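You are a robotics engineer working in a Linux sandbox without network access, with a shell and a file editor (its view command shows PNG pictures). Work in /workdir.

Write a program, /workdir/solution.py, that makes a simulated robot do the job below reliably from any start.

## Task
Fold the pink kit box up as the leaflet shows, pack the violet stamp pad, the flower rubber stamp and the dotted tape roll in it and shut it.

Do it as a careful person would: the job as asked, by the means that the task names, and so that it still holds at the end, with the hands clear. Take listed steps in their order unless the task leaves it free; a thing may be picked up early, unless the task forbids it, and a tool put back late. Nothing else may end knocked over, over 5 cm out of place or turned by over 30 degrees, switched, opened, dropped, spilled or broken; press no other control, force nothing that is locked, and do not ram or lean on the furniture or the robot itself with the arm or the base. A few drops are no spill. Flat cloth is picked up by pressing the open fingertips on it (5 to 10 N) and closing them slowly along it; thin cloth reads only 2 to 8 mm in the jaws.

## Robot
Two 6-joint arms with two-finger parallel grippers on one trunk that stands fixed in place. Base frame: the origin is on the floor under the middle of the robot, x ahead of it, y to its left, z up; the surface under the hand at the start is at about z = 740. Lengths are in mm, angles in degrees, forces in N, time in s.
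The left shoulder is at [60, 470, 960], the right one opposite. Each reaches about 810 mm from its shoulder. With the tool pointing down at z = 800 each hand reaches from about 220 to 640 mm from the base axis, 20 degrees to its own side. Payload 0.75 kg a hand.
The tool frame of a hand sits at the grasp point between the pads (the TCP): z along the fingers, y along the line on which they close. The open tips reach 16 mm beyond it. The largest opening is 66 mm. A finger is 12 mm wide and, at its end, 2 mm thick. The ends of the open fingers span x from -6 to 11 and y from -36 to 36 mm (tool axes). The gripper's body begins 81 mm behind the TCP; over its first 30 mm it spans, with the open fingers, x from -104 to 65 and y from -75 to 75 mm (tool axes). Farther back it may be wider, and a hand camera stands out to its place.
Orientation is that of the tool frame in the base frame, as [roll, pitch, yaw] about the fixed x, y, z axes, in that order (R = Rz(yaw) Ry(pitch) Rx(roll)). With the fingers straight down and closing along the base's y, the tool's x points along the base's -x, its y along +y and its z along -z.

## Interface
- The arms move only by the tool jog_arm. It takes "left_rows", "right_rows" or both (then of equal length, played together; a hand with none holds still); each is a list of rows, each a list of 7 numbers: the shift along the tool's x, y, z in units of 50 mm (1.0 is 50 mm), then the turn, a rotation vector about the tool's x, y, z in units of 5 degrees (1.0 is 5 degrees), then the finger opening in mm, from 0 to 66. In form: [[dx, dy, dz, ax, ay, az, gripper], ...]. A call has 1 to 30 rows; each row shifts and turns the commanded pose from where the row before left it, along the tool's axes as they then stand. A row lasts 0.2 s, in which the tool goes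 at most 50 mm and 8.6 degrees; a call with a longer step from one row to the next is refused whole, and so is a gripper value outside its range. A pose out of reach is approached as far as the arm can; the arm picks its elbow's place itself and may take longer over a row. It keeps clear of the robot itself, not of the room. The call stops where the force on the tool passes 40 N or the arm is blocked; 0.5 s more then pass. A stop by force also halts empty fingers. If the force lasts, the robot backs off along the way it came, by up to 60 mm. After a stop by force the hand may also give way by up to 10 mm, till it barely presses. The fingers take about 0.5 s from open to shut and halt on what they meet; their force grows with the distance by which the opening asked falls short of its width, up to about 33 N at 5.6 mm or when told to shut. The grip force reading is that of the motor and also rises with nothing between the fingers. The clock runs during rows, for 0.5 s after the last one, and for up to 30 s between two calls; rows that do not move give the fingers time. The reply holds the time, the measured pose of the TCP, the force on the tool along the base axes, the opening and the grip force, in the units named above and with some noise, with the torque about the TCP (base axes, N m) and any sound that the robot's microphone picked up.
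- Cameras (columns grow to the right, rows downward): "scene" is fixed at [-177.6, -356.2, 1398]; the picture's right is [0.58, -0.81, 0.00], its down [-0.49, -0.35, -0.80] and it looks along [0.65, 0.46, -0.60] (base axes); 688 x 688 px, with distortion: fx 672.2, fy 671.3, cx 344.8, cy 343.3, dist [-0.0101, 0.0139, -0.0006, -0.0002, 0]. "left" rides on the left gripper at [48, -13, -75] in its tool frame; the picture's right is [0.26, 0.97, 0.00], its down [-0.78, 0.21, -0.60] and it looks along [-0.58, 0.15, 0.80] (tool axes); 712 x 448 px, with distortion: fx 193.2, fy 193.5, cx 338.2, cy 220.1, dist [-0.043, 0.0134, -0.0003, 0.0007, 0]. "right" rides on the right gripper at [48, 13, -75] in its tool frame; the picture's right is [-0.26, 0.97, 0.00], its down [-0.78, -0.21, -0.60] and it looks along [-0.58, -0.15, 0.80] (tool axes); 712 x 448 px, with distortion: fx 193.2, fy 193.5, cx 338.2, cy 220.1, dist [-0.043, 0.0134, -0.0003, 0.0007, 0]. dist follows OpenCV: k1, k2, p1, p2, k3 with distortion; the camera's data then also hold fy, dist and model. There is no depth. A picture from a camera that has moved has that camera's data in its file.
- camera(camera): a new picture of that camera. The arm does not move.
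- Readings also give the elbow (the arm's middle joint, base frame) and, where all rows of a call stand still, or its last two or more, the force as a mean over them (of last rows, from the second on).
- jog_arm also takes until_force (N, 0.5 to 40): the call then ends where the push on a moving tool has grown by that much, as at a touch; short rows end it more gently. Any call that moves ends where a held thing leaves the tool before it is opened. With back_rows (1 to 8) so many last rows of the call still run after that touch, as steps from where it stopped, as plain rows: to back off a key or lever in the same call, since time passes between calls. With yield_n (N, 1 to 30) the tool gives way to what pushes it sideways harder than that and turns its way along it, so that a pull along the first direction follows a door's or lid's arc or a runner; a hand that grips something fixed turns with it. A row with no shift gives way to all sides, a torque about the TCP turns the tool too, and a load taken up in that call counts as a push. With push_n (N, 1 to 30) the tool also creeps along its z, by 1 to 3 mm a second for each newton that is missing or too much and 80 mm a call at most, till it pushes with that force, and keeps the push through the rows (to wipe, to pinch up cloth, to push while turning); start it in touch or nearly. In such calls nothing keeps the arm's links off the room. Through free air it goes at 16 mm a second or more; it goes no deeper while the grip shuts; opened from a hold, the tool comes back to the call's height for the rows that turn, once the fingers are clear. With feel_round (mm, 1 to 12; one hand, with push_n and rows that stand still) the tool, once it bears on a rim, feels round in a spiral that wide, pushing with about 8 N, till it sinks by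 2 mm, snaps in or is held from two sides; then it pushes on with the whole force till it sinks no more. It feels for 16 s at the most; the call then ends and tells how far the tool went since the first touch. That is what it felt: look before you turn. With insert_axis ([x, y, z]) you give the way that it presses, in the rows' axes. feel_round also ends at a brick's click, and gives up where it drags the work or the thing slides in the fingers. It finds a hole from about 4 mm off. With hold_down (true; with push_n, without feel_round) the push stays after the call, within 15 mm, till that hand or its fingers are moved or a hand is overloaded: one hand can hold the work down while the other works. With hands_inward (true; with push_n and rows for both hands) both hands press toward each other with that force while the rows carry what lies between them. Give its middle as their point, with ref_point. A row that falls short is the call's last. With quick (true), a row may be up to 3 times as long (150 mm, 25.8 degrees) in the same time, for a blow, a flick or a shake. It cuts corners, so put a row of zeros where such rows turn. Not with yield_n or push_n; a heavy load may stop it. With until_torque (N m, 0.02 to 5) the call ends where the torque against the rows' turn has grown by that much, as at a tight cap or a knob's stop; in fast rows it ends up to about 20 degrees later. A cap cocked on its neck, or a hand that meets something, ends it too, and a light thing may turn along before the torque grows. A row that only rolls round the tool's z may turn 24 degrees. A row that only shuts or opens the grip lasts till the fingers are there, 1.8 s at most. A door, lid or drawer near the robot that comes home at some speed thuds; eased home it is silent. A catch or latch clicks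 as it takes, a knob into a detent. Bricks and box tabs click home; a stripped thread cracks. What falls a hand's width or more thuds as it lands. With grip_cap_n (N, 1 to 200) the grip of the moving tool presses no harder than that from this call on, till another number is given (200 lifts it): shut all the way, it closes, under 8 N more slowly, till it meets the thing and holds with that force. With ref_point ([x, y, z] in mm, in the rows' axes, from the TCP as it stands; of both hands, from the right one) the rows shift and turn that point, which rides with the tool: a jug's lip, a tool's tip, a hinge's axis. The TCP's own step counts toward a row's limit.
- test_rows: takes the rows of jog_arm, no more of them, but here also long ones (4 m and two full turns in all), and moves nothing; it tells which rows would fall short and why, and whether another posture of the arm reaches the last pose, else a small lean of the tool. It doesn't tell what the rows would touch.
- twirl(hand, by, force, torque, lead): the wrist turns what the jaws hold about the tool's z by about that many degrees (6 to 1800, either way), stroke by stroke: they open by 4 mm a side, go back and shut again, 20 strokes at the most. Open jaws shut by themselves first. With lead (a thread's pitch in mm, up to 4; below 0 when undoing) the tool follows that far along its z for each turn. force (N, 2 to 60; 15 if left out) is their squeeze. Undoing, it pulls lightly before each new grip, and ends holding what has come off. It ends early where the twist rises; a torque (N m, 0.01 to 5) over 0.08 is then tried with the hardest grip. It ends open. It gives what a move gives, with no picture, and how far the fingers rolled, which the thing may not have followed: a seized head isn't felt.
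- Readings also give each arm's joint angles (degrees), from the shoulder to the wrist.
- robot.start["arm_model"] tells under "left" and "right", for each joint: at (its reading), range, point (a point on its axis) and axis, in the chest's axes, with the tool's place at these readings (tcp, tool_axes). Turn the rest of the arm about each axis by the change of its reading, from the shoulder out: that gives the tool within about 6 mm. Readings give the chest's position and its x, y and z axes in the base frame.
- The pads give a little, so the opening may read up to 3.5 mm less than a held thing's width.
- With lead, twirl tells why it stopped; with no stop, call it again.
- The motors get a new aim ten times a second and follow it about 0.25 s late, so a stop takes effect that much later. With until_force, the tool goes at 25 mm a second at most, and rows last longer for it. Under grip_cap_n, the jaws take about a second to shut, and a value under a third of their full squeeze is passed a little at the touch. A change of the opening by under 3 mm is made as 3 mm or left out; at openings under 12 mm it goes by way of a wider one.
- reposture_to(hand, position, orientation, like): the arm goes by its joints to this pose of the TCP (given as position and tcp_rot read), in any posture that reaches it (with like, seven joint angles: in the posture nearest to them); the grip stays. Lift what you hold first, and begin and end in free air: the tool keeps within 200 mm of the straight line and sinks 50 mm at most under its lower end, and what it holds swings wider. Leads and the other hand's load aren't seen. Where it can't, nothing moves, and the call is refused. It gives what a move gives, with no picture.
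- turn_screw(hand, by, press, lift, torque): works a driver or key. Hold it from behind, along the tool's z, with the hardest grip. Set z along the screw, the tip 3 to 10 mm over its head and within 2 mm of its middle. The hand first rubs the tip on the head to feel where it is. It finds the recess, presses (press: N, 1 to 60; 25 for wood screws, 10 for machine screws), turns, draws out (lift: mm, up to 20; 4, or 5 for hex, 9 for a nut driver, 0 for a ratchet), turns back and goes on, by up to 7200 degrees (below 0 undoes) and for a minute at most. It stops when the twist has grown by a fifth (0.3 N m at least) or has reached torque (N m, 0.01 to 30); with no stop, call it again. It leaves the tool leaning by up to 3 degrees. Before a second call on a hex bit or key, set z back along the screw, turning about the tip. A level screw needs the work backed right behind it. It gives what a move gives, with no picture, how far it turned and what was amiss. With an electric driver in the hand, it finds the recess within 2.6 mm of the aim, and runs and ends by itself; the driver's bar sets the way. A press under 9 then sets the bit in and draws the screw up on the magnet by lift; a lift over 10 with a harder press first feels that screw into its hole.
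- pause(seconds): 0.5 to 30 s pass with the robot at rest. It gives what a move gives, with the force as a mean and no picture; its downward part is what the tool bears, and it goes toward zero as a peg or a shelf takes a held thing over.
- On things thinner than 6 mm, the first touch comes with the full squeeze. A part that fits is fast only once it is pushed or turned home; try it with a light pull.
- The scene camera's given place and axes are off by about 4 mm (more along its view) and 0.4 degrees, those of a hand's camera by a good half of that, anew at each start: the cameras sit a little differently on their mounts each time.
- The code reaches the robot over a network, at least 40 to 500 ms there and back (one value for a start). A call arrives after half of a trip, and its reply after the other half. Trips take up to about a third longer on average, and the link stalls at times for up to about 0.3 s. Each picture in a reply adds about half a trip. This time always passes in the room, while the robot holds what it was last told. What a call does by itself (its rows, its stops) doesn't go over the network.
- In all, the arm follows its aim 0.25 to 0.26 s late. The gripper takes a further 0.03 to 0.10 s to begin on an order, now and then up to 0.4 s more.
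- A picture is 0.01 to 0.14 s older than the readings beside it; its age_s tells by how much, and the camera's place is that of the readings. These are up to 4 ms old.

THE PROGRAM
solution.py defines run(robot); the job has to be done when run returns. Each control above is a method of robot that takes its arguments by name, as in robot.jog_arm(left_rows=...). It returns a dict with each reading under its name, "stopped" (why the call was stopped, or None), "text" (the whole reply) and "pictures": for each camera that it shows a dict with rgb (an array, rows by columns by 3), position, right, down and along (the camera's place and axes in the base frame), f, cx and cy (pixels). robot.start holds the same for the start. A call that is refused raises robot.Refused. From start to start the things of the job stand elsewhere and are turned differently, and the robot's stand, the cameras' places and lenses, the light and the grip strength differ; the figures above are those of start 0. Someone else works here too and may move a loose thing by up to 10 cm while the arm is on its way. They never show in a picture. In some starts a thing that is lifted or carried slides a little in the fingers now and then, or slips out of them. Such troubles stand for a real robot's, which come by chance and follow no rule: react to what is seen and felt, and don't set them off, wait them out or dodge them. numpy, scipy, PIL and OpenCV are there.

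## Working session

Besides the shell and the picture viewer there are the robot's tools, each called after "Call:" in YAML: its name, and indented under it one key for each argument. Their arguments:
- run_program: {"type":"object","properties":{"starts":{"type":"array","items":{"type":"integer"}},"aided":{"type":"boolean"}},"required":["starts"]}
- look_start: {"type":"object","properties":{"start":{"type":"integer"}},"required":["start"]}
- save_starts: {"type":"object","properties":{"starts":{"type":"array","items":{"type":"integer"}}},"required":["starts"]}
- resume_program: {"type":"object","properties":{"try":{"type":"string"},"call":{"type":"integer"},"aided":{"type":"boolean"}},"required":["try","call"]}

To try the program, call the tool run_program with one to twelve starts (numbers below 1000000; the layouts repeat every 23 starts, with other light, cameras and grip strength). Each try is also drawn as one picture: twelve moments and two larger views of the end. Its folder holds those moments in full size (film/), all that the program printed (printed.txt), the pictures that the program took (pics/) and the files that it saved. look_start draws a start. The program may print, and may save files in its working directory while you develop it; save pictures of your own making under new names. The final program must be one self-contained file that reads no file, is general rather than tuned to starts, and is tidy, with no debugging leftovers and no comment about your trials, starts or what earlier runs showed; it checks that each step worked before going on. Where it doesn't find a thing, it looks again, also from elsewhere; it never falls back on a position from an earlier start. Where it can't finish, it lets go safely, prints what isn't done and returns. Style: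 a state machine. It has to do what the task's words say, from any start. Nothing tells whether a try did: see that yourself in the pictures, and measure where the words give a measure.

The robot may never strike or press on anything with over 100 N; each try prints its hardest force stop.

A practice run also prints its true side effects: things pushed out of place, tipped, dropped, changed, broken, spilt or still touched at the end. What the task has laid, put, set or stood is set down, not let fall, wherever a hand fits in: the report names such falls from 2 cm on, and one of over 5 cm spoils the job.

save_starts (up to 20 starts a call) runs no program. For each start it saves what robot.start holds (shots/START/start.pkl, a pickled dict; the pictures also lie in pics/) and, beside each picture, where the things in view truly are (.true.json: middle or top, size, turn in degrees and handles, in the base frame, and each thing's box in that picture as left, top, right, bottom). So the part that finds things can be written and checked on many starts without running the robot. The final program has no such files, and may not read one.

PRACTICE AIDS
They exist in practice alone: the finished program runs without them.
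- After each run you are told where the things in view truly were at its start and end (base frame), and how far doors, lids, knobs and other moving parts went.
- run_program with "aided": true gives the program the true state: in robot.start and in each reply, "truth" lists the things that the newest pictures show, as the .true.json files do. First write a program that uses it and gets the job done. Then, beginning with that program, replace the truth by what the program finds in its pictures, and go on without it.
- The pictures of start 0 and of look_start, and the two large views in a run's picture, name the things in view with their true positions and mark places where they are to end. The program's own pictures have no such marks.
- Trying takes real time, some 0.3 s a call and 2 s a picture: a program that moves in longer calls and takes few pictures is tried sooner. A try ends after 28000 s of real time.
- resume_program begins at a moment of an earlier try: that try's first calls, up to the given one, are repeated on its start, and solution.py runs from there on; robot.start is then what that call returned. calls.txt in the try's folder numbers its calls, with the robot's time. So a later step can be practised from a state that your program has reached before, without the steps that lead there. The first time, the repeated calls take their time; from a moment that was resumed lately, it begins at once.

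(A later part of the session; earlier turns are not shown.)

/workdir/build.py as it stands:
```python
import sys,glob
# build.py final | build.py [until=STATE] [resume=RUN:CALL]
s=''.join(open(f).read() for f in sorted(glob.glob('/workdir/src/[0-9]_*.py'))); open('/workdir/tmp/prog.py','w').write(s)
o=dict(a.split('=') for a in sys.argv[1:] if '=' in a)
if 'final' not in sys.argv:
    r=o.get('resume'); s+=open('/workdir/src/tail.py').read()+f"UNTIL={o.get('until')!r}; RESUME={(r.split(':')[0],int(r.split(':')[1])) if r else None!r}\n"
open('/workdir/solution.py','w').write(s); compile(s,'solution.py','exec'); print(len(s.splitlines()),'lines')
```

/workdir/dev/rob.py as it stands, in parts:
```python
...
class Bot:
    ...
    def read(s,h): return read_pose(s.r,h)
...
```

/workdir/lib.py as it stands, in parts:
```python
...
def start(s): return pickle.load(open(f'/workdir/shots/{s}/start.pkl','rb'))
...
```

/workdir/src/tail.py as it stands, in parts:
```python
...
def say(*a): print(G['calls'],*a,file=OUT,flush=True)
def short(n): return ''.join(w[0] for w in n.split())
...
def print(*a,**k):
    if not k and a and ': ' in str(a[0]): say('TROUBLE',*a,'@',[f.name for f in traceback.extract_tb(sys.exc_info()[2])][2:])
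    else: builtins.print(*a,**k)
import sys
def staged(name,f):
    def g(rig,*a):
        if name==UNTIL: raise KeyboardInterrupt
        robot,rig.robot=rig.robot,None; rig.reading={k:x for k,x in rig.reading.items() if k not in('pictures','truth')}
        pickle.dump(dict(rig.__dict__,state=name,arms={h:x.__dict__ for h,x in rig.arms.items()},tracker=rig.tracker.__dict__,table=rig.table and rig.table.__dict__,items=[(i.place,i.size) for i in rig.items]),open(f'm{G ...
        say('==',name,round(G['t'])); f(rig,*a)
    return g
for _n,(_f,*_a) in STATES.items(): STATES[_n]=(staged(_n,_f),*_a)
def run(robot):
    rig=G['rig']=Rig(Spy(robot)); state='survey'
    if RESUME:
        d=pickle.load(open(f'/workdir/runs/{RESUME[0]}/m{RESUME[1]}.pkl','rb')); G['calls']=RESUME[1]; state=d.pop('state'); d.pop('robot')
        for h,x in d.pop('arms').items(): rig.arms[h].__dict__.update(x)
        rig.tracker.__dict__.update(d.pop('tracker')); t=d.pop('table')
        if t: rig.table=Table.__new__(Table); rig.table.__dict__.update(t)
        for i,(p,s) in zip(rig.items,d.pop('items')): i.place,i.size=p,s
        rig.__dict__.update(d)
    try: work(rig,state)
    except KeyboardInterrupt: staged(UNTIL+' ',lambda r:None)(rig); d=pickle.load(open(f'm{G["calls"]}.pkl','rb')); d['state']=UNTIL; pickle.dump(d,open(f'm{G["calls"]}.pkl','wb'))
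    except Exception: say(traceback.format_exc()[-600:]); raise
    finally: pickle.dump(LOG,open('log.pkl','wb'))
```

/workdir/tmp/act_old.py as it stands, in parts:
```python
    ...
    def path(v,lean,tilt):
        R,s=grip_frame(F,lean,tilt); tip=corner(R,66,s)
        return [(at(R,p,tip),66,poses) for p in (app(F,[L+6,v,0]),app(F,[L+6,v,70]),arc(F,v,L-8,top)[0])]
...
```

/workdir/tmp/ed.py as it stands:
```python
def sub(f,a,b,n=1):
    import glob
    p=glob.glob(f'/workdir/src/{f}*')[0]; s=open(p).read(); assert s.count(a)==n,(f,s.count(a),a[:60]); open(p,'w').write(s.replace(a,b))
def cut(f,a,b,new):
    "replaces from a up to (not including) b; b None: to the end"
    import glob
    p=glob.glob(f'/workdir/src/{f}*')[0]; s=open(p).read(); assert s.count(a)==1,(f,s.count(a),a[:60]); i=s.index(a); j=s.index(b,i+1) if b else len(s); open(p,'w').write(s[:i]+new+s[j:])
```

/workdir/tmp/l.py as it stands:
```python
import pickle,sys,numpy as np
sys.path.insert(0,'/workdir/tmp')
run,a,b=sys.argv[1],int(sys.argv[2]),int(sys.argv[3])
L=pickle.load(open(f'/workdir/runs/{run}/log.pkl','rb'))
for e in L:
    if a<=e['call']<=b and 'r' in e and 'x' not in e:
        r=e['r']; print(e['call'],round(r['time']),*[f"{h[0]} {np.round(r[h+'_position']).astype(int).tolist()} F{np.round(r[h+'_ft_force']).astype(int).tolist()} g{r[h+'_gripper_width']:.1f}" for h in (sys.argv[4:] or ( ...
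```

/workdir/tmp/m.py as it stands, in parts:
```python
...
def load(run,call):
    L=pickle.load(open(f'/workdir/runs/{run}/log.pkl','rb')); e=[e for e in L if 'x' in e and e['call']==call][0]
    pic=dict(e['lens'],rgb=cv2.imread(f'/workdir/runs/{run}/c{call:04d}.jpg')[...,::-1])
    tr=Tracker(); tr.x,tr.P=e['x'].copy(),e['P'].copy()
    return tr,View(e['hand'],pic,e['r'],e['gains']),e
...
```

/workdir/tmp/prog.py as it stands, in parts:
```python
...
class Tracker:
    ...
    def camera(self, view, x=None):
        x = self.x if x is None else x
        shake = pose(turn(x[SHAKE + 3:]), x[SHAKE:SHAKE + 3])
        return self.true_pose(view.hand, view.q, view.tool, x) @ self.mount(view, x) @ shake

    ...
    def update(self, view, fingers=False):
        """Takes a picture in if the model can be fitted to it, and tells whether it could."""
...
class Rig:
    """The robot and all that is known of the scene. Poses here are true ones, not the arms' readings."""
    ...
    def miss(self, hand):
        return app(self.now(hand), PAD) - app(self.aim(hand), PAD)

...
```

Call:
run_program:
  starts: [13,1,7]
  aided: true

```text
start 13: the program ran to its end; ended at 1882 s after 935 calls; force stops 1, the hardest at 40 N; side effects: none; picture: runs/047_start13/film.png
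truly, at the start (base frame, mm): pink kit box middle [428.0, 183.0, 741.0], turned 145.0 degrees; violet stamp pad middle [335.0, -175.0, 748.0], turned 166.0 degrees; pink kit box inside top [427.0, 182.0, 743.0], turned 145.0 degrees; flower rubber stamp middle [525.0, -268.0, 749.0], turned 137.0 degrees; dotted tape roll middle [439.0, -157.0, 749.0], turned 105.0 degrees; pink kit box back wall middle [373.0, 104.0, 741.0], turned to -0.0 degrees (shut 90.0, open 0.0); pink kit box right back ear middle [278.0, 171.0, 741.0], turned to 0.0 degrees (shut 90.0, open 0.0); pink kit box lid middle [321.0, 30.0, 741.0], turned to 0.0 degrees (shut 90.0, open 0.0); pink kit box right lid wing middle [232.0, 88.0, 741.0], turned to 0.0 degrees (shut 90.0, open 0.0); pink kit box left lid wing middle [405.0, -33.0, 741.0], turned to 0.0 degrees (shut 90.0, open 0.0); pink kit box right side middle [332.0, 250.0, 741.0], turned to 0.0 degrees (shut 90.0, open 0.0); pink kit box lid flap middle [271.0, -41.0, 741.0], turned to 0.0 degrees (shut 90.0, open 0.0); pink kit box left back ear middle [468.0, 39.0, 741.0], turned to 0.0 degrees (shut 90.0, open 0.0); pink kit box left side middle [523.0, 117.0, 741.0], turned to 0.0 degrees (shut 90.0, open 0.0); pink kit box front wall middle [483.0, 262.0, 741.0], turned to -0.0 degrees (shut 90.0, open 0.0); pink kit box right front ear middle [388.0, 330.0, 741.0], turned to -0.0 degrees (shut 90.0, open 0.0)
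truly, at the end (base frame, mm): pink kit box middle [392.0, -5.0, 742.0], turned -4.0 degrees; violet stamp pad middle [473.0, -360.0, 748.0], turned 45.0 degrees; pink kit box inside top [393.0, -4.0, 743.0], turned -4.0 degrees; flower rubber stamp middle [285.0, -351.0, 749.0], turned 44.0 degrees; dotted tape roll middle [572.0, -336.0, 749.0], turned 105.0 degrees; red swatch pad middle [295.0, 580.0, 752.0], turned -90.0 degrees; pink kit box lid flap middle [410.0, 268.0, 742.0], turned to 0.1 degrees (shut 90.0, open 0.0); spine bar middle [351.0, 580.0, 751.0], turned -90.0 degrees; pink kit box left lid wing middle [299.0, 191.0, 742.0], turned to 0.1 degrees (shut 90.0, open 0.0); purple swatch pad middle [419.0, 580.0, 752.0], turned -90.0 degrees; slatted paper rest middle [410.0, 580.0, 744.0], turned -90.0 degrees; pink kit box lid middle [404.0, 182.0, 742.0], turned to 0.0 degrees (shut 90.0, open 0.0); spacing quad middle [243.0, -679.0, 749.0], turned -90.0 degrees; pink kit box inner wall middle [386.0, -105.0, 809.0], turned to 46.3 degrees (shut 90.0, open 0.0); orange swatch pad middle [497.0, 580.0, 752.0], turned -90.0 degrees; pink kit box wall top middle [386.0, -109.0, 783.0], turned to 7.6 degrees (shut 90.0, open 0.0)
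truly, parts that move: pink kit box back wall turns from 90 (shut) to 0 (open) degrees: -0 at the start, -0.7 to 0.7 on the way, -0 at the end; pink kit box right back ear turns from 90 (shut) to 0 (open) degrees: 0 at the start, -2.7 to 147.4 on the way, 87.8 at the end; pink kit box lid turns from 90 (shut) to 0 (open) degrees: 0 at the start, 0 to 0.3 on the way, 0 at the end; pink kit box right lid wing turns from 90 (shut) to 0 (open) degrees: 0 at the start, 0 to 0.1 on the way, 0.1 at the end; pink kit box left lid wing turns from 90 (shut) to 0 (open) degrees: 0 at the start, 0 to 0.1 on the way, 0.1 at the end; pink kit box right side turns from 90 (shut) to 0 (open) degrees: 0 at the start, 0 to 123 on the way, 73.1 at the end; pink kit box lid flap turns from 90 (shut) to 0 (open) degrees: 0 at the start, 0 to 0.1 on the way, 0.1 at the end; pink kit box left back ear turns from 90 (shut) to 0 (open) degrees: 0 at the start, -4.8 to 146.4 on the way, 87.1 at the end
Not done: fold the front, fold the left wing, fold the right wing, fold the flap, raise the back wall, pack the items, shut the lid

start 1: the program ran to its end; ended at 1213 s after 497 calls; force stops 1, the hardest at 40 N; side effects: none; picture: runs/047_start1/film.png
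truly, at the start (base frame, mm): pink kit box middle [416.0, 83.0, 741.0], turned 1.0 degrees; violet stamp pad middle [397.0, -254.0, 748.0], turned 99.0 degrees; pink kit box inside top [416.0, 84.0, 743.0], turned 1.0 degrees; flower rubber stamp middle [592.0, -123.0, 749.0], turned -104.0 degrees; dotted tape roll middle [618.0, -196.0, 749.0], turned 80.0 degrees; pink kit box left side middle [300.0, 80.0, 741.0], turned to 0.0 degrees (shut 90.0, open 0.0); pink kit box left back ear middle [298.0, 175.0, 741.0], turned to 0.0 degrees (shut 90.0, open 0.0); pink kit box back wall middle [414.0, 179.0, 741.0], turned to -0.0 degrees (shut 90.0, open 0.0); pink kit box left front ear middle [303.0, -18.0, 741.0], turned to -0.0 degrees (shut 90.0, open 0.0); pink kit box left lid wing middle [306.0, 270.0, 741.0], turned to 0.0 degrees (shut 90.0, open 0.0); pink kit box front wall middle [419.0, -14.0, 741.0], turned to -0.0 degrees (shut 90.0, open 0.0); pink kit box lid middle [412.0, 270.0, 741.0], turned to -0.0 degrees (shut 90.0, open 0.0); pink kit box wall top middle [420.0, -42.0, 741.0], turned to -0.0 degrees (shut 90.0, open 0.0); pink kit box right side middle [533.0, 85.0, 741.0], turned to 0.0 degrees (shut 90.0, open 0.0); pink kit box inner wall middle [420.0, -69.0, 741.0], turned to -0.0 degrees (shut 90.0, open 0.0); pink kit box right back ear middle [530.0, 181.0, 741.0], turned to 0.0 degrees (shut 90.0, open 0.0)
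truly, at the end (base frame, mm): pink kit box middle [315.0, -363.0, 742.0], turned 22.0 degrees; violet stamp pad middle [529.0, -315.0, 748.0], turned 1.0 degrees; pink kit box inside top [314.0, -362.0, 743.0], turned 22.0 degrees; flower rubber stamp middle [592.0, -123.0, 749.0], turned -104.0 degrees; dotted tape roll middle [618.0, -196.0, 749.0], turned 80.0 degrees; pink kit box inner wall middle [350.0, -447.0, 794.0], turned to 70.9 degrees (shut 90.0, open 0.0); pink kit box left front ear middle [280.0, -453.0, 771.0], turned to 87.6 degrees (shut 90.0, open 0.0); pink kit box left side middle [226.0, -400.0, 766.0], turned to 79.9 degrees (shut 90.0, open 0.0); pink kit box wall top middle [357.0, -465.0, 777.0], turned to 32.4 degrees (shut 90.0, open 0.0); pink kit box left back ear middle [225.0, -325.0, 770.0], turned to 86.7 degrees (shut 90.0, open 0.0); pink kit box front wall middle [349.0, -447.0, 758.0], turned to 40.7 degrees (shut 90.0, open 0.0); pink kit box right front ear middle [405.0, -401.0, 773.0], turned to 87.7 degrees (shut 90.0, open 0.0); pink kit box right back ear middle [354.0, -272.0, 772.0], turned to 87.3 degrees (shut 90.0, open 0.0); pink kit box right side middle [405.0, -326.0, 765.0], turned to 75.6 degrees (shut 90.0, open 0.0); pink kit box back wall middle [278.0, -274.0, 742.0], turned to -0.0 degrees (shut 90.0, open 0.0); red swatch pad middle [345.0, 580.0, 752.0], turned -90.0 degrees
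truly, parts that move: pink kit box left side turns from 90 (shut) to 0 (open) degrees: 0 at the start, 0 to 135.6 on the way, 79.9 at the end; pink kit box left back ear turns from 90 (shut) to 0 (open) degrees: 0 at the start, -2.4 to 146.7 on the way, 86.7 at the end; pink kit box back wall turns from 90 (shut) to 0 (open) degrees: -0 at the start, -0.8 to 1 on the way, -0 at the end; pink kit box left front ear turns from 90 (shut) to 0 (open) degrees: -0 at the start, -2.4 to 146.5 on the way, 87.6 at the end; pink kit box left lid wing turns from 90 (shut) to 0 (open) degrees: 0 at the start, 0 to 0.1 on the way, 0 at the end; pink kit box front wall turns from 90 (shut) to 0 (open) degrees: -0 at the start, -0.1 to 90.8 on the way, 40.7 at the end; pink kit box lid turns from 90 (shut) to 0 (open) degrees: -0 at the start, -0 to 0.7 on the way, 0 at the end; pink kit box wall top turns from 90 (shut) to 0 (open) degrees: -0 at the start, -0.1 to 58.6 on the way, 32.4 at the end
Not done: fold the front, fold the left wing, fold the right wing, fold the flap, raise the back wall, pack the items, shut the lid

start 7: the program ran to its end; ended at 1562 s after 644 calls; force stops 0; side effects: none; picture: runs/047_start7/film.png
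truly, at the start (base frame, mm): pink kit box middle [388.0, 61.0, 741.0], turned -24.0 degrees; violet stamp pad middle [584.0, -258.0, 748.0], turned 163.0 degrees; pink kit box inside top [389.0, 62.0, 743.0], turned -24.0 degrees; flower rubber stamp middle [446.0, -246.0, 749.0], turned -15.0 degrees; dotted tape roll middle [315.0, -192.0, 749.0], turned -94.0 degrees; pink kit box front wall middle [350.0, -28.0, 741.0], turned to -0.0 degrees (shut 90.0, open 0.0); pink kit box wall top middle [339.0, -53.0, 741.0], turned to -0.0 degrees (shut 90.0, open 0.0); pink kit box left side middle [282.0, 107.0, 741.0], turned to 0.0 degrees (shut 90.0, open 0.0); pink kit box left front ear middle [243.0, 18.0, 741.0], turned to -0.0 degrees (shut 90.0, open 0.0); pink kit box inner wall middle [328.0, -78.0, 741.0], turned to -0.0 degrees (shut 90.0, open 0.0); pink kit box back wall middle [427.0, 149.0, 741.0], turned to -0.0 degrees (shut 90.0, open 0.0); pink kit box right side middle [495.0, 14.0, 741.0], turned to 0.0 degrees (shut 90.0, open 0.0); pink kit box right front ear middle [456.0, -75.0, 741.0], turned to -0.0 degrees (shut 90.0, open 0.0); pink kit box left back ear middle [320.0, 195.0, 741.0], turned to 0.0 degrees (shut 90.0, open 0.0); pink kit box right back ear middle [533.0, 102.0, 741.0], turned to 0.0 degrees (shut 90.0, open 0.0); pink kit box lid middle [463.0, 232.0, 741.0], turned to -0.0 degrees (shut 90.0, open 0.0)
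truly, at the end (base frame, mm): pink kit box middle [389.0, -66.0, 742.0], turned -2.0 degrees; violet stamp pad middle [584.0, -258.0, 748.0], turned 163.0 degrees; flower rubber stamp middle [513.0, -332.0, 749.0], turned -135.0 degrees; dotted tape roll middle [600.0, -351.0, 749.0], turned -94.0 degrees; pink kit box inner wall middle [386.0, -158.0, 795.0], turned to 69.1 degrees (shut 90.0, open 0.0); pink kit box wall top middle [385.0, -176.0, 777.0], turned to 30.4 degrees (shut 90.0, open 0.0); pink kit box lid flap middle [401.0, 207.0, 742.0], turned to 0.1 degrees (shut 90.0, open 0.0); pink kit box left front ear middle [320.0, -133.0, 770.0], turned to 87.1 degrees (shut 90.0, open 0.0); pink kit box front wall middle [386.0, -156.0, 758.0], turned to 41.0 degrees (shut 90.0, open 0.0); pink kit box left lid wing middle [292.0, 128.0, 742.0], turned to 0.1 degrees (shut 90.0, open 0.0); spacing quad middle [243.0, -679.0, 749.0], turned -90.0 degrees; poster letter h middle [165.0, -679.0, 752.0], turned -90.0 degrees; pink kit box lid middle [397.0, 121.0, 742.0], turned to 0.0 degrees (shut 90.0, open 0.0); pink kit box left side middle [294.0, -62.0, 766.0], turned to 80.6 degrees (shut 90.0, open 0.0); poster letter n middle [321.0, -745.0, 752.0], turned -90.0 degrees
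truly, parts that move: pink kit box front wall turns from 90 (shut) to 0 (open) degrees: -0 at the start, -0.2 to 90.7 on the way, 41 at the end; pink kit box wall top turns from 90 (shut) to 0 (open) degrees: -0 at the start, -0.1 to 59.8 on the way, 30.4 at the end; pink kit box left side turns from 90 (shut) to 0 (open) degrees: 0 at the start, 0 to 134.7 on the way, 80.6 at the end; pink kit box left front ear turns from 90 (shut) to 0 (open) degrees: -0 at the start, -2.5 to 146.3 on the way, 87.1 at the end; pink kit box inner wall turns from 90 (shut) to 0 (open) degrees: -0 at the start, -0 to 121.6 on the way, 69.1 at the end; pink kit box back wall turns from 90 (shut) to 0 (open) degrees: -0 at the start, -0.8 to 0.7 on the way, -0 at the end; pink kit box right side turns from 90 (shut) to 0 (open) degrees: 0 at the start, 0 to 129.1 on the way, 77 at the end; pink kit box right front ear turns from 90 (shut) to 0 (open) degrees: -0 at the start, -0.5 to 147.4 on the way, 88.2 at the end
Not done: fold the front, fold the left wing, fold the right wing, fold the flap, raise the back wall, pack the items, shut the lid
```

```bash
cd /workdir; cat > tmp/s.sh <<'E'
#!/bin/bash
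# compact dev.txt: s.sh RUN [fromcall] [tocall]
awk -v a=${2:-0} -v b=${3:-99999} '$1>=a && $1<=b' /workdir/runs/$1/dev.txt | sed -e 's/ @ \[.*//' -e 's/fold the //' -e 's/  */ /g' -e 's/, /,/g' -e 's/\.0\b//g' | awk '{ if ($2=="==") {printf "\n%s", $0} else { if ($2=="insp") {$1="";$2=""}; printf " |%s", $0} } END {print ""}' | sed 's/|  */| /g' | cut -c1-${W:-420}
E
chmod +x tmp/s.sh; for s in 13 1 7; do ls -la --time-style=full-iso runs/047_start$s/m0.pkl runs/047_start$s/log.pkl | awk '{print $7}' | cut -c1-8| tr '\n' ' '; tmp/s.sh 047_start$s; done
```

```text
20:05:41 19:23:15 
0 == survey 0 | [438,201,147] (428,183,145)
39 == place the blank 81 |54 moved stamp pad right [ 484. -360.] |70 moved tape roll right [ 584. -336.] |84 TROUBLE place the blank: the box has been moved
92 == place the blank 180 |107 moved rubber stamp right [ 300. -344.] | [447,17,142] (440,10,142) | [444,-9,141] (436,-18,141) | [434,0,164] (425,-9,164) | [433,5,-170] (426,-3,-171) | [400,-3,-170] (393,-11,-171) | [394,3,-151] (391,-3,-152) | [404,-7,-125] (398,-14,-126) | [386,-54,-109] (380,-61,-111) | [355,-42,-108] (349,-48,-110) | [359,-58,-92] (353,-64,-94) | [360,-74,-70] (354,-80,-71) | [361,-91,-45] (352,-
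427 == place the blank 711 | [402,120,1] (396,114,0) | [384,108,0] (377,103,-1)
486 == right side 809 | [384,109,0] rs -1/0 |506 pry True | [373,109,0] rs 12/12 |529 sweep 133 | [372,108,1] rs 73/72.7
531 == left side 937 | [372,108,1] ls -0/0 |547 pry False |566 pry True | [400,107,2] ls 10/13.3 |591 sweep 133 | [401,107,2] ls 84/81.4
593 == right back ear 1086 | [402,106,2] rbe 0/0.1 rs 73/72.3 | [379,106,0] (374,101,-1) | [380,106,0] rbe 87/88.3 rs 73/72.9
651 == left back ear 1219 | [380,106,0] lbe -1/-0.9 ls 82/81.3 | [381,107,0] lbe 85/87.6 ls 83/81.6
680 == right front ear 1310 | [377,105,0] rfe 1/0 rs 72/72.9 | [389,-68,-3] (384,-74,-5) | [389,-62,-3] rfe 88/88.1 rs 76/73.1
742 == left front ear 1460 | [390,-61,-3] lfe -2/-0.9 ls 83/81.4 | [390,-62,-3] lfe 88/87.9 ls 85/81.9
770 == front 1551 | [391,-63,-3] wt -1/-0 |791 pry True | [393,-55,-3] wt 12/3.9 |807 STOP stopped in row 9 (right hand): the force on the tool passed its limit  |807 TROUBLE front: a move was stopped
817 == front 1650 |819 fit right 0.28 |821 fit right 0.53 | [396,2,-2] wt 0/7.6 |830 fit left 0.64 |838 fit right 0.32 |838 TROUBLE front: the box is not as it was
846 == front 1699 |848 fit right 0.25 |850 fit right 0.66 | [397,3,-2] wt 0/7.6 |857 item? rubber stamp 0.63 [ 299. -348. 135.] 19 ([285,-351,749],44,0) |860 fit left 0.61 |868 fit right 0.36 |868 TROUBLE front: the box is not as it was
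876 == front 1760 |878 fit right 0.25 |880 fit right 0.68 | [397,2,-2] wt 0/7.6 |883 item? rubber stamp 0.12 [ 368. -461. 179.] 19 ([285,-351,749],44,0) |890 fit left 0.65 |897 fit right 0.39 |897 TROUBLE front: the box is not as it was
905 == front 1820 |907 fit right 0.25 |909 fit right 0.66 | [397,1,-2] wt 0/7.6 |919 fit left 0.64 |927 fit right 0.38 |927 TROUBLE front: the box is not as it was
19:49:49 19:23:14 
0 == survey 0 | [402,62,0] (416,83,1)
40 == place the blank 92 |57 moved stamp pad right [ 520. -316.] |71 TROUBLE place the blank: the box has been moved
79 == place the blank 164 | [384,105,0] (389,115,2)
108 == right side 210 | [385,105,0] rs -0/0 |127 pry True | [385,104,1] rs 13/13.5 |152 sweep 133 | [383,105,2] rs 77/76.3
154 == left side 342 | [384,105,2] ls 0/0 |159 fit left 0.56 |174 pry True | [388,104,1] ls 14/13.1 |188 fit left 0.65 |199 sweep 133 | [390,103,1] ls 82/80.6
201 == right back ear 472 | [390,102,1] rbe -0/0 rs 77/76.1 | [388,98,0] rbe 89/88.2 rs 78/76.5
230 == left back ear 566 | [388,98,1] lbe 2/-1.2 ls 82/80.6 | [386,97,1] lbe 86/87.8 ls 82/80.9
258 == right front ear 657 | [386,102,0] rfe 0/0 rs 77/76.4 | [387,-73,-4] (392,-64,-4) | [389,-68,-4] rfe 86/87.7 rs 80/76.7
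314 == left front ear 802 | [390,-68,-4] lfe -2/-1.2 ls 82/80.6 | [389,-67,-4] lfe 87/87.6 ls 84/81.1
342 == front 896 | [389,-67,-4] wt -1/-0 |361 pry True | [390,-61,-3] wt 11/7.6 |379 STOP stopped in row 3 (right hand): the force on the tool passed its limit  |379 TROUBLE front: a move was stopped
389 == front 999 |390 heard: thud | [315,-370,22] wt 2/None |393 item? tape roll 0.12 [ 615. -202. 0.] 18 ([618,-196,749],80,0) |404 fit right 0.05 |404 TROUBLE front: the box is not as it was
412 == front 1047 |414 fit right 0.49 |416 fit right 0.49 |418 fit right 0.14 |420 fit right 0.24 |424 fit right 0.53 | [303,-368,22] wt 0/32.4 |437 fit right 0.29 |437 TROUBLE front: the box is not as it was
445 == front 1114 |447 fit right 0.51 | [309,-367,22] wt 0/32.4 |449 item? tape roll 0.16 [ 614. -201. 0.] 18 ([618,-196,749],80,0) |461 fit right 0.29 |461 TROUBLE front: the box is not as it was
469 == front 1162 |471 fit right 0.2 |473 fit right 0.5 | [307,-366,22] wt 0/32.4 |475 item? tape roll 0.12 [ 613. -203. 0.] 18 ([618,-196,749],80,0) |489 fit right 0.23 |489 TROUBLE front: the box is not as it was
19:56:40 19:23:16 
0 == survey 0 | [385,55,-24] (388,61,-24)
39 == place the blank 94 |43 item? tape roll 0.39 [ 302. -188. 0.] 18 ([315,-192,749],-94,0) |56 moved rubber stamp right [ 504. -328.] |71 moved tape roll right [ 588. -348.] | [398,110,-7] (398,114,-6) | [399,112,-5] (398,116,-5) | [393,109,-3] (391,113,-2)
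152 == right side 314 | [393,109,-3] rs -0/0 |171 pry False |188 pry False |207 pry False |224 pry False |241 pry False |259 pry False |259 TROUBLE right side: the right side does not come off the table
264 == right side 520 | [366,119,0] rs 19/20.6 |287 sweep 133 | [366,118,0] rs 77/76.6
289 == left side 619 | [366,119,0] ls -1/0 | [384,111,0] (382,114,1) |338 pry True | [387,113,0] ls 12/14.4 |363 sweep 133 | [388,114,0] ls 81/80.1
365 == right back ear 810 | [388,113,0] rbe 1/0 rs 76/76.3 | [389,112,0] rbe 88/87.9 rs 77/76.8
393 == left back ear 908 | [390,112,0] lbe -2/-1 ls 80/80.1 | [389,111,0] lbe 88/87.8 ls 81/80.3
422 == right front ear 1005 | [383,106,-1] rfe 1/0 rs 78/76.8 | [394,-54,-3] (394,-53,-3) | [392,-54,-3] rfe 87/88.2 rs 80/77
478 == left front ear 1163 | [392,-54,-3] lfe -2/-1 ls 82/80.1 | [392,-55,-3] lfe 86/87.5 ls 83/80.6
507 == front 1264 | [393,-55,-3] wt -2/-0.1 |526 pry True | [394,-44,-3] wt 8/6.2 | [386,-65,-2] (389,-65,-2) |591 TROUBLE front: a fingertip found nothing to press on
600 == front 1447 |602 fit right 0.67 | [382,-102,-3] (389,-66,-2) |605 fit left 0.18 |605 TROUBLE front: the box is not as it was
611 == front 1476 |613 fit right 0.64 | [384,-104,-3] (389,-66,-2) |616 fit left 0.16 |616 TROUBLE front: the box is not as it was
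622 == front 1504 |624 fit right 0.56 | [397,-106,-3] (389,-66,-2) |627 fit left 0.18 |627 TROUBLE front: the box is not as it was
633 == front 1533 |635 fit right 0.53 | [400,-106,-3] (389,-66,-2) |638 fit left 0.2 |638 TROUBLE front: the box is not as it was
```

```bash
cd /workdir && cat > tmp/a.py <<'E'
import pickle,sys,numpy as np
run,a,b=sys.argv[1],int(sys.argv[2]),int(sys.argv[3])
L=pickle.load(open(f'/workdir/runs/{run}/log.pkl','rb'))
for e in L:
    if a<=e['call']<=b and 'x' in e:
        print(e['call'],e['hand'][0],*[f"{''.join(w[0] for w in n.split())}={t['now']:.0f}" for n,t in sorted(e['truth'].items()) if 'now' in t and (not sys.argv[4:] or any(k in n for k in sys.argv[4:]))])
E
for x in "046_start4 360 400" "047_start13 790 820" "047_start1 360 392" "047_start7 525 603"; do echo $x; python3 tmp/a.py $x front inner top side; done; python3 tmp/l.py 046_start4 368 392; python3 tmp/l.py 047_start7 562 592
```

```text
046_start4 360 400
364 r fw=-0 iw=0 lfe=88 ls=81 rfe=88 rs=77 wt=12
368 l fw=-0 lfe=88 ls=81 rfe=88 rs=77 wt=12
374 r fw=0 iw=0 lfe=88 ls=90 rfe=88 wt=12
399 r fw=90 iw=99 lfe=90 ls=90 rfe=90 rs=89 wt=80
047_start13 790 820
794 r fw=-0 iw=15 lfe=88 ls=82 rfe=88 rs=73 wt=4
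798 l fw=-0 lfe=88 ls=82 rfe=88 rs=73 wt=4
804 r fw=0 iw=15 lfe=88 ls=89 rfe=88 wt=4
819 r fw=51 iw=46 lfe=89 ls=82 rfe=88 rs=73 wt=8
047_start1 360 392
364 r fw=-0 iw=9 lfe=87 ls=81 rfe=87 rs=77 wt=8
368 l fw=-0 lfe=87 ls=81 rfe=87 rs=77 wt=8
374 r fw=0 iw=9 lfe=87 ls=90 rfe=87 wt=8
391 r rfe=87 rs=77
047_start7 525 603
529 r fw=-0 iw=7 lfe=87 ls=80 rfe=88 rs=77 wt=6
534 l iw=7 ls=80 rfe=88 rs=77
542 r lfe=87 ls=80 rfe=88 rs=77
558 l fw=0 lfe=87 ls=80 rfe=88 rs=77
561 l fw=0 lfe=87 ls=80 rfe=88 rs=77 wt=6
567 r fw=0 iw=7 lfe=87 ls=90 rfe=88 wt=6
602 r fw=41 iw=69 lfe=87 ls=81 rfe=88 rs=77 wt=30
369 993 l [291, -28, 762] F[0, 2, 3] g33.8 r [274, -393, 1017] F[4, 2, 1] g65.4
370 994 l [295, -30, 765] F[-5, 10, 2] g1.9 r [274, -393, 1017] F[3, 2, 2] g65.4
371 995 l [295, -28, 762] F[2, -5, 18] g1.9 r [274, -393, 1017] F[2, 2, 1] g65.4
372 999 l [295, -28, 762] F[2, -5, 17] g1.9 r [392, -254, 857] F[2, 0, 4] g0.0
373 1001 l [295, -28, 762] F[3, -6, 18] g1.9 r [399, -260, 792] F[-5, 0, 4] g0.0
375 1003 l [295, -28, 762] F[2, -5, 19] g1.9 r [392, -263, 758] F[-5, 0, 3] g0.0
376 1010 l [296, -28, 762] F[1, -4, 18] g1.9 r [386, -123, 802] F[-7, -6, 6] g48.6
377 1013 l [296, -28, 762] F[2, -3, 17] g1.9 r [385, -122, 782] F[-5, -4, 6] g34.6
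378 1015 l [296, -28, 762] F[0, -2, 18] g1.9 r [385, -121, 769] F[7, 10, 0] g25.5
379 1018 l [295, -28, 762] F[1, -2, 18] g1.9 r [384, -130, 769] F[8, 11, -4] g8.7
380 1021 l [295, -28, 762] F[2, -3, 17] g1.9 r [384, -130, 768] F[1, 5, 14] g8.7
381 1022 l [295, -28, 762] F[1, -3, 19] g1.9 r [387, -134, 768] F[3, 4, -5] g25.5
382 1024 l [295, -28, 762] F[0, -2, 17] g1.9 r [385, -135, 822] F[0, -1, -5] g25.5
383 1025 l [295, -28, 762] F[1, -2, 18] g1.9 r [385, -135, 819] F[0, 1, 4] g0.0
384 1026 l [295, -28, 762] F[0, -2, 18] g1.9 r [384, -131, 814] F[0, 0, 3] g0.0
385 1028 l [295, -28, 762] F[0, -2, 18] g1.9 r [383, -130, 812] F[1, 0, 3] g0.0
386 1028 l [295, -28, 762] F[1, -2, 16] g1.9 r [383, -130, 811] F[0, -1, 5] g0.0
387 1030 l [295, -28, 762] F[0, -2, 17] g1.9 r [384, -130, 811] F[-2, 0, 7] g0.0
388 1030 l [295, -28, 762] F[1, -2, 17] g1.9 r [384, -130, 810] F[-2, -1, 21] g0.0
389 1032 l [295, -28, 762] F[1, -1, 19] g1.9 r [382, -131, 812] F[0, -1, -5] g0.0
390 1033 l [295, -28, 762] F[0, -2, 17] g1.9 r [384, -129, 831] F[0, 0, -6] g0.0
391 1034 l [295, -28, 762] F[0, -2, 18] g1.9 r [383, -130, 851] F[-1, 0, -5] g0.0
392 1039 l [295, -28, 762] F[2, -2, 18] g1.9 r [274, -392, 1020] F[5, 4, 2] g0.0
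562 1374 l [297, -30, 772] F[1, -2, 3] g33.8 r [290, -400, 1018] F[3, 2, 1] g8.6
563 1375 l [301, -32, 771] F[-5, 7, 2] g1.9 r [290, -400, 1018] F[4, 2, 2] g8.6
564 1376 l [301, -32, 770] F[4, -9, 18] g1.9 r [290, -400, 1018] F[4, 2, 1] g8.6
565 1380 l [301, -32, 770] F[3, -7, 18] g1.9 r [376, -255, 844] F[2, 2, 4] g0.0
566 1382 l [301, -32, 770] F[3, -6, 18] g1.9 r [380, -264, 777] F[-5, -2, 4] g0.0
568 1384 l [301, -31, 770] F[1, -6, 17] g1.9 r [371, -264, 746] F[3, 0, 2] g0.0
569 1391 l [301, -30, 770] F[0, -3, 18] g1.9 r [385, -118, 803] F[-6, -7, 8] g48.0
570 1394 l [302, -30, 770] F[0, -2, 19] g1.9 r [387, -111, 792] F[-8, -9, 16] g38.6
571 1396 l [302, -30, 770] F[-1, -1, 19] g1.9 r [387, -110, 784] F[-2, -1, 14] g33.1
572 1400 l [302, -30, 770] F[0, -1, 19] g1.9 r [388, -122, 776] F[6, 7, 0] g8.4
573 1402 l [302, -30, 770] F[0, -2, 18] g1.9 r [389, -122, 776] F[-2, 0, 23] g8.2
574 1404 l [302, -30, 770] F[0, -1, 18] g1.9 r [389, -118, 777] F[-4, -4, 0] g26.4
575 1406 l [302, -30, 770] F[-1, -2, 18] g1.9 r [386, -124, 824] F[0, 1, -6] g26.4
576 1407 l [302, -30, 770] F[1, -2, 17] g1.9 r [386, -123, 822] F[-1, 0, 4] g0.0
577 1408 l [302, -30, 770] F[0, -1, 18] g1.9 r [386, -120, 817] F[-1, 0, 8] g0.0
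578 1409 l [302, -30, 770] F[0, -2, 18] g1.9 r [386, -121, 814] F[-2, -2, 7] g0.0
579 1410 l [302, -30, 770] F[1, -2, 18] g1.9 r [386, -122, 810] F[-4, -5, 6] g0.0
580 1412 l [302, -30, 770] F[0, -2, 18] g1.9 r [386, -122, 809] F[-3, -1, 6] g0.0
581 1413 l [302, -30, 770] F[0, -2, 16] g1.9 r [386, -122, 808] F[1, 1, 20] g0.0
582 1414 l [302, -30, 770] F[0, 0, 19] g1.9 r [387, -122, 810] F[0, 1, -3] g0.0
583 1415 l [302, -30, 770] F[0, 0, 18] g1.9 r [386, -123, 827] F[-2, -1, -5] g0.0
584 1417 l [302, -30, 770] F[0, 0, 19] g1.9 r [430, -125, 821] F[-9, -7, 2] g0.0
585 1418 l [302, -30, 770] F[1, -1, 19] g1.9 r [432, -124, 814] F[2, 3, 4] g0.0
586 1420 l [302, -30, 770] F[0, -1, 19] g1.9 r [432, -125, 812] F[-1, 1, 3] g0.0
587 1421 l [302, -30, 770] F[1, -2, 19] g1.9 r [432, -124, 810] F[0, 2, 4] g0.0
588 1422 l [302, -30, 770] F[0, -2, 18] g1.9 r [432, -124, 809] F[-1, 0, 6] g0.0
589 1423 l [302, -30, 770] F[1, -2, 18] g1.9 r [431, -123, 808] F[-6, -2, 6] g0.0
590 1424 l [302, -30, 770] F[1, -2, 18] g1.9 r [430, -123, 807] F[-4, 0, 8] g0.0
591 1425 l [302, -30, 770] F[0, -2, 18] g1.9 r [428, -120, 804] F[-6, 0, 10] g0.0
592 1426 l [302, -30, 770] F[0, -1, 18] g1.9 r [427, -120, 804] F[7, 8, -2] g0.0
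```

```bash
cd /workdir && cat > tmp/e.py <<'E'
from ed import *
sub('tail',"""        d=pickle.load(open(f'/workdir/runs/{RESUME[0]}/m{RESUME[1]}.pkl','rb')); G['calls']=RESUME[1]; state=d.pop('state'); d.pop('robot')
""","""        ds=[(pickle.load(open(f'/workdir/runs/{r}/m{c}.pkl','rb')),int(c)) for r,c in RESUME]
        d,G['calls']=min(ds,key=lambda e:abs(e[0]['reading']['time']-robot.start['time'])); state=d.pop('state'); d.pop('robot')
""")
sub('tail',"import sys\n","""import sys
def probe(rig,tag,cams=('right',)):
    t={}
    for c in cams: rig.robot.camera(camera=c); t.update(G['truth'])
    r=rig.reading
    say(' P',tag,*[f"{short(n)}={e['now']:.0f}" for n,e in sorted(t.items()) if 'now' in e and any(k in n for k in PROBE[1:])],*[f"{h[0]}:F{np.round(r[h+'_ft_force']).astype(int).tolist()}m{np.round(rig.miss(h)).astype(int).tolist()}g{r[h+'_gripper_width']:.0f}" for h in PROBEH])
_follow=Rig.follow
def follow(rig,hand,path,**o):
    if PROBE and any(f.name in PROBE[0].split('+') for f in traceback.extract_stack()[-3:-1]) and len(path)>2:
        for i in range(0,len(path),CHUNK): _follow(rig,hand,path[i:i+CHUNK],**o); probe(rig,i+CHUNK,PROBEC)
    else: _follow(rig,hand,path,**o)
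Rig.follow=follow
CHUNK=4; PROBEH=('right',); PROBEC=('scene','right')
""")
open('/workdir/build.py','w').write('''import sys,glob
# build.py final | build.py [until=STATE] [resume=RUN:CALL,...] [probe=fn+fn,key,key] [x=python]
s=''.join(open(f).read() for f in sorted(glob.glob('/workdir/src/[0-9]_*.py'))); open('/workdir/tmp/prog.py','w').write(s)
o=dict(a.split('=',1) for a in sys.argv[1:] if '=' in a)
if 'final' not in sys.argv:
    r=o.get('resume'); p=o.get('probe'); s+=open('/workdir/src/tail.py').read()+f"UNTIL={o.get('until')!r}; RESUME={[e.split(':') for e in r.split(',')] if r else None!r}; PROBE={p and p.split(',')!r}\\n"+o.get('x','')+'\\n'
open('/workdir/solution.py','w').write(s); compile(s,'solution.py','exec'); print(len(s.splitlines()),'lines')
''')
E
cd tmp && python3 e.py && cd .. && python3 build.py until='fold the left wing' resume=047_start7:507,047_start1:342 probe=roll_front+lock_front,front,inner,top,side x='TRIES=1'; python3 - <<'E'
import pickle
for run,a,b in (('047_start1',40,82),('047_start13',39,95)):
    L=pickle.load(open(f'/workdir/runs/{run}/log.pkl','rb'))
    for e in L:
        if a<=e['call']<=b and 'x' in e:
            t=e['truth'].get('pink kit box'); print(e['call'],e['hand'][0],e['x'][24:26].round(),t and t['centre'][:2],end=' | ')
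    print()
E
```

```text
1952 lines
40 l [402.  63.] [416.0, 83.0] | 63 l [402.  62.] [416.0, 83.0] | 71 r [403.  63.] [417.0, 82.0] | 
39 l [440. 200.] [428.0, 183.0] | 76 l [439. 201.] [428.0, 183.0] | 84 r [438. 201.] [428.0, 183.0] | 
```

Call:
resume_program:
  try: "047_start7"
  call: 507
  aided: true

```text
start 7: the program ran to its end; ended at 1484 s after 151 calls; force stops 0; side effects: none; picture: runs/048_start7/film.png
truly, at the start (base frame, mm): pink kit box middle [388.0, 61.0, 741.0], turned -24.0 degrees; violet stamp pad middle [584.0, -258.0, 748.0], turned 163.0 degrees; pink kit box inside top [389.0, 62.0, 743.0], turned -24.0 degrees; flower rubber stamp middle [446.0, -246.0, 749.0], turned -15.0 degrees; dotted tape roll middle [315.0, -192.0, 749.0], turned -94.0 degrees; pink kit box front wall middle [350.0, -28.0, 741.0], turned to -0.0 degrees (shut 90.0, open 0.0); pink kit box wall top middle [339.0, -53.0, 741.0], turned to -0.0 degrees (shut 90.0, open 0.0); pink kit box left side middle [282.0, 107.0, 741.0], turned to 0.0 degrees (shut 90.0, open 0.0); pink kit box left front ear middle [243.0, 18.0, 741.0], turned to -0.0 degrees (shut 90.0, open 0.0); pink kit box inner wall middle [328.0, -78.0, 741.0], turned to -0.0 degrees (shut 90.0, open 0.0); pink kit box back wall middle [427.0, 149.0, 741.0], turned to -0.0 degrees (shut 90.0, open 0.0); pink kit box right side middle [495.0, 14.0, 741.0], turned to 0.0 degrees (shut 90.0, open 0.0); pink kit box right front ear middle [456.0, -75.0, 741.0], turned to -0.0 degrees (shut 90.0, open 0.0); pink kit box left back ear middle [320.0, 195.0, 741.0], turned to 0.0 degrees (shut 90.0, open 0.0); pink kit box right back ear middle [533.0, 102.0, 741.0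], turned to 0.0 degrees (shut 90.0, open 0.0); pink kit box lid middle [463.0, 232.0, 741.0], turned to -0.0 degrees (shut 90.0, open 0.0)
truly, at the end (base frame, mm): pink kit box middle [386.0, -69.0, 742.0], turned -3.0 degrees; violet stamp pad middle [584.0, -258.0, 748.0], turned 163.0 degrees; pink kit box inside top [386.0, -67.0, 743.0], turned -3.0 degrees; flower rubber stamp middle [513.0, -332.0, 749.0], turned -135.0 degrees; pink kit box wall top middle [383.0, -137.0, 791.0], turned to 82.0 degrees (shut 90.0, open 0.0); pink kit box inner wall middle [383.0, -133.0, 767.0], turned to 97.1 degrees (shut 90.0, open 0.0); pink kit box front wall middle [383.0, -140.0, 766.0], turned to 89.5 degrees (shut 90.0, open 0.0); pink kit box right front ear middle [446.0, -140.0, 767.0], turned to 89.6 degrees (shut 90.0, open 0.0); pink kit box left front ear middle [320.0, -134.0, 766.0], turned to 89.6 degrees (shut 90.0, open 0.0); pink kit box right side middle [478.0, -73.0, 766.0], turned to 88.8 degrees (shut 90.0, open 0.0); pink kit box left side middle [294.0, -64.0, 766.0], turned to 89.7 degrees (shut 90.0, open 0.0); pink kit box right back ear middle [454.0, -2.0, 767.0], turned to 87.5 degrees (shut 90.0, open 0.0); pink kit box left back ear middle [325.0, 4.0, 766.0], turned to 87.5 degrees (shut 90.0, open 0.0); pink kit box back wall middle [390.0, 28.0, 742.0], turned to -0.1 degrees (shut 90.0, open 0.0); pink kit box lid middle [395.0, 118.0, 742.0], turned to 0.1 degrees (shut 90.0, open 0.0); pink kit box right lid wing middle [500.0, 117.0, 742.0], turned to 0.1 degrees (shut 90.0, open 0.0)
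truly, parts that move: pink kit box front wall turns from 90 (shut) to 0 (open) degrees: -0 at the start, -0.1 to 90.6 on the way, 89.5 at the end; pink kit box wall top turns from 90 (shut) to 0 (open) degrees: -0 at the start, -0.1 to 97.2 on the way, 82 at the end; pink kit box left side turns from 90 (shut) to 0 (open) degrees: 0 at the start, 0 to 134.7 on the way, 89.7 at the end; pink kit box left front ear turns from 90 (shut) to 0 (open) degrees: -0 at the start, -2.5 to 146.3 on the way, 89.6 at the end; pink kit box inner wall turns from 90 (shut) to 0 (open) degrees: -0 at the start, -0 to 108.8 on the way, 97.1 at the end; pink kit box back wall turns from 90 (shut) to 0 (open) degrees: -0 at the start, -0.8 to 0.7 on the way, -0.1 at the end; pink kit box right side turns from 90 (shut) to 0 (open) degrees: 0 at the start, 0 to 129.1 on the way, 88.8 at the end; pink kit box right front ear turns from 90 (shut) to 0 (open) degrees: -0 at the start, -0.5 to 147.4 on the way, 89.6 at the end
```

Call:
resume_program:
  try: "047_start1"
  call: 342
  aided: true

```text
start 1: the program ran to its end; ended at 1083 s after 155 calls; force stops 0; side effects: none; picture: runs/049_start1/film.png
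truly, at the start (base frame, mm): pink kit box middle [416.0, 83.0, 741.0], turned 1.0 degrees; violet stamp pad middle [397.0, -254.0, 748.0], turned 99.0 degrees; pink kit box inside top [416.0, 84.0, 743.0], turned 1.0 degrees; flower rubber stamp middle [592.0, -123.0, 749.0], turned -104.0 degrees; dotted tape roll middle [618.0, -196.0, 749.0], turned 80.0 degrees; pink kit box left side middle [300.0, 80.0, 741.0], turned to 0.0 degrees (shut 90.0, open 0.0); pink kit box left back ear middle [298.0, 175.0, 741.0], turned to 0.0 degrees (shut 90.0, open 0.0); pink kit box back wall middle [414.0, 179.0, 741.0], turned to -0.0 degrees (shut 90.0, open 0.0); pink kit box left front ear middle [303.0, -18.0, 741.0], turned to -0.0 degrees (shut 90.0, open 0.0); pink kit box left lid wing middle [306.0, 270.0, 741.0], turned to 0.0 degrees (shut 90.0, open 0.0); pink kit box front wall middle [419.0, -14.0, 741.0], turned to -0.0 degrees (shut 90.0, open 0.0); pink kit box lid middle [412.0, 270.0, 741.0], turned to -0.0 degrees (shut 90.0, open 0.0); pink kit box wall top middle [420.0, -42.0, 741.0], turned to -0.0 degrees (shut 90.0, open 0.0); pink kit box right side middle [533.0, 85.0, 741.0], turned to 0.0 degrees (shut 90.0, open 0.0); pink kit box inner wall middle [420.0, -69.0, 741.0], turned to -0.0 degrees (shut 90.0, open 0.0); pink kit box right back ear middle [530.0, 181.0, 741.0], turned to 0.0 degrees (shut 90.0, open 0.0)
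truly, at the end (base frame, mm): pink kit box middle [393.0, -56.0, 742.0], turned -3.0 degrees; violet stamp pad middle [529.0, -315.0, 748.0], turned 1.0 degrees; flower rubber stamp middle [592.0, -123.0, 749.0], turned -104.0 degrees; dotted tape roll middle [618.0, -196.0, 749.0], turned 80.0 degrees; pink kit box wall top middle [387.0, -162.0, 780.0], turned to 33.0 degrees (shut 90.0, open 0.0); pink kit box inner wall middle [388.0, -142.0, 795.0], turned to 72.5 degrees (shut 90.0, open 0.0); pink kit box lid flap middle [407.0, 217.0, 742.0], turned to 0.2 degrees (shut 90.0, open 0.0); pink kit box left front ear middle [323.0, -122.0, 770.0], turned to 87.6 degrees (shut 90.0, open 0.0); pink kit box front wall middle [388.0, -145.0, 759.0], turned to 45.9 degrees (shut 90.0, open 0.0); pink kit box left lid wing middle [297.0, 139.0, 742.0], turned to 0.6 degrees (shut 90.0, open 0.0); spacing quad middle [293.0, -679.0, 749.0], turned -90.0 degrees; poster letter h middle [215.0, -679.0, 752.0], turned -90.0 degrees; pink kit box lid middle [402.0, 131.0, 742.0], turned to -0.0 degrees (shut 90.0, open 0.0); pink kit box left side middle [298.0, -51.0, 766.0], turned to 81.2 degrees (shut 90.0, open 0.0); poster letter n middle [371.0, -745.0, 752.0], turned -90.0 degrees
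truly, parts that move: pink kit box left side turns from 90 (shut) to 0 (open) degrees: 0 at the start, 0 to 135.6 on the way, 81.2 at the end; pink kit box left back ear turns from 90 (shut) to 0 (open) degrees: 0 at the start, -2.4 to 146.7 on the way, 87.4 at the end; pink kit box back wall turns from 90 (shut) to 0 (open) degrees: -0 at the start, -0.8 to 0.6 on the way, -0 at the end; pink kit box left front ear turns from 90 (shut) to 0 (open) degrees: -0 at the start, -2.4 to 146.5 on the way, 87.6 at the end; pink kit box left lid wing turns from 90 (shut) to 0 (open) degrees: 0 at the start, 0 to 0.6 on the way, 0.6 at the end; pink kit box front wall turns from 90 (shut) to 0 (open) degrees: -0 at the start, -0.1 to 91 on the way, 45.9 at the end; pink kit box lid turns from 90 (shut) to 0 (open) degrees: -0 at the start, -0 to 0.4 on the way, -0 at the end; pink kit box wall top turns from 90 (shut) to 0 (open) degrees: -0 at the start, -0.1 to 59 on the way, 33 at the end
Not done: fold the front, fold the left wing, fold the right wing, fold the flap, raise the back wall, pack the items, shut the lid
```

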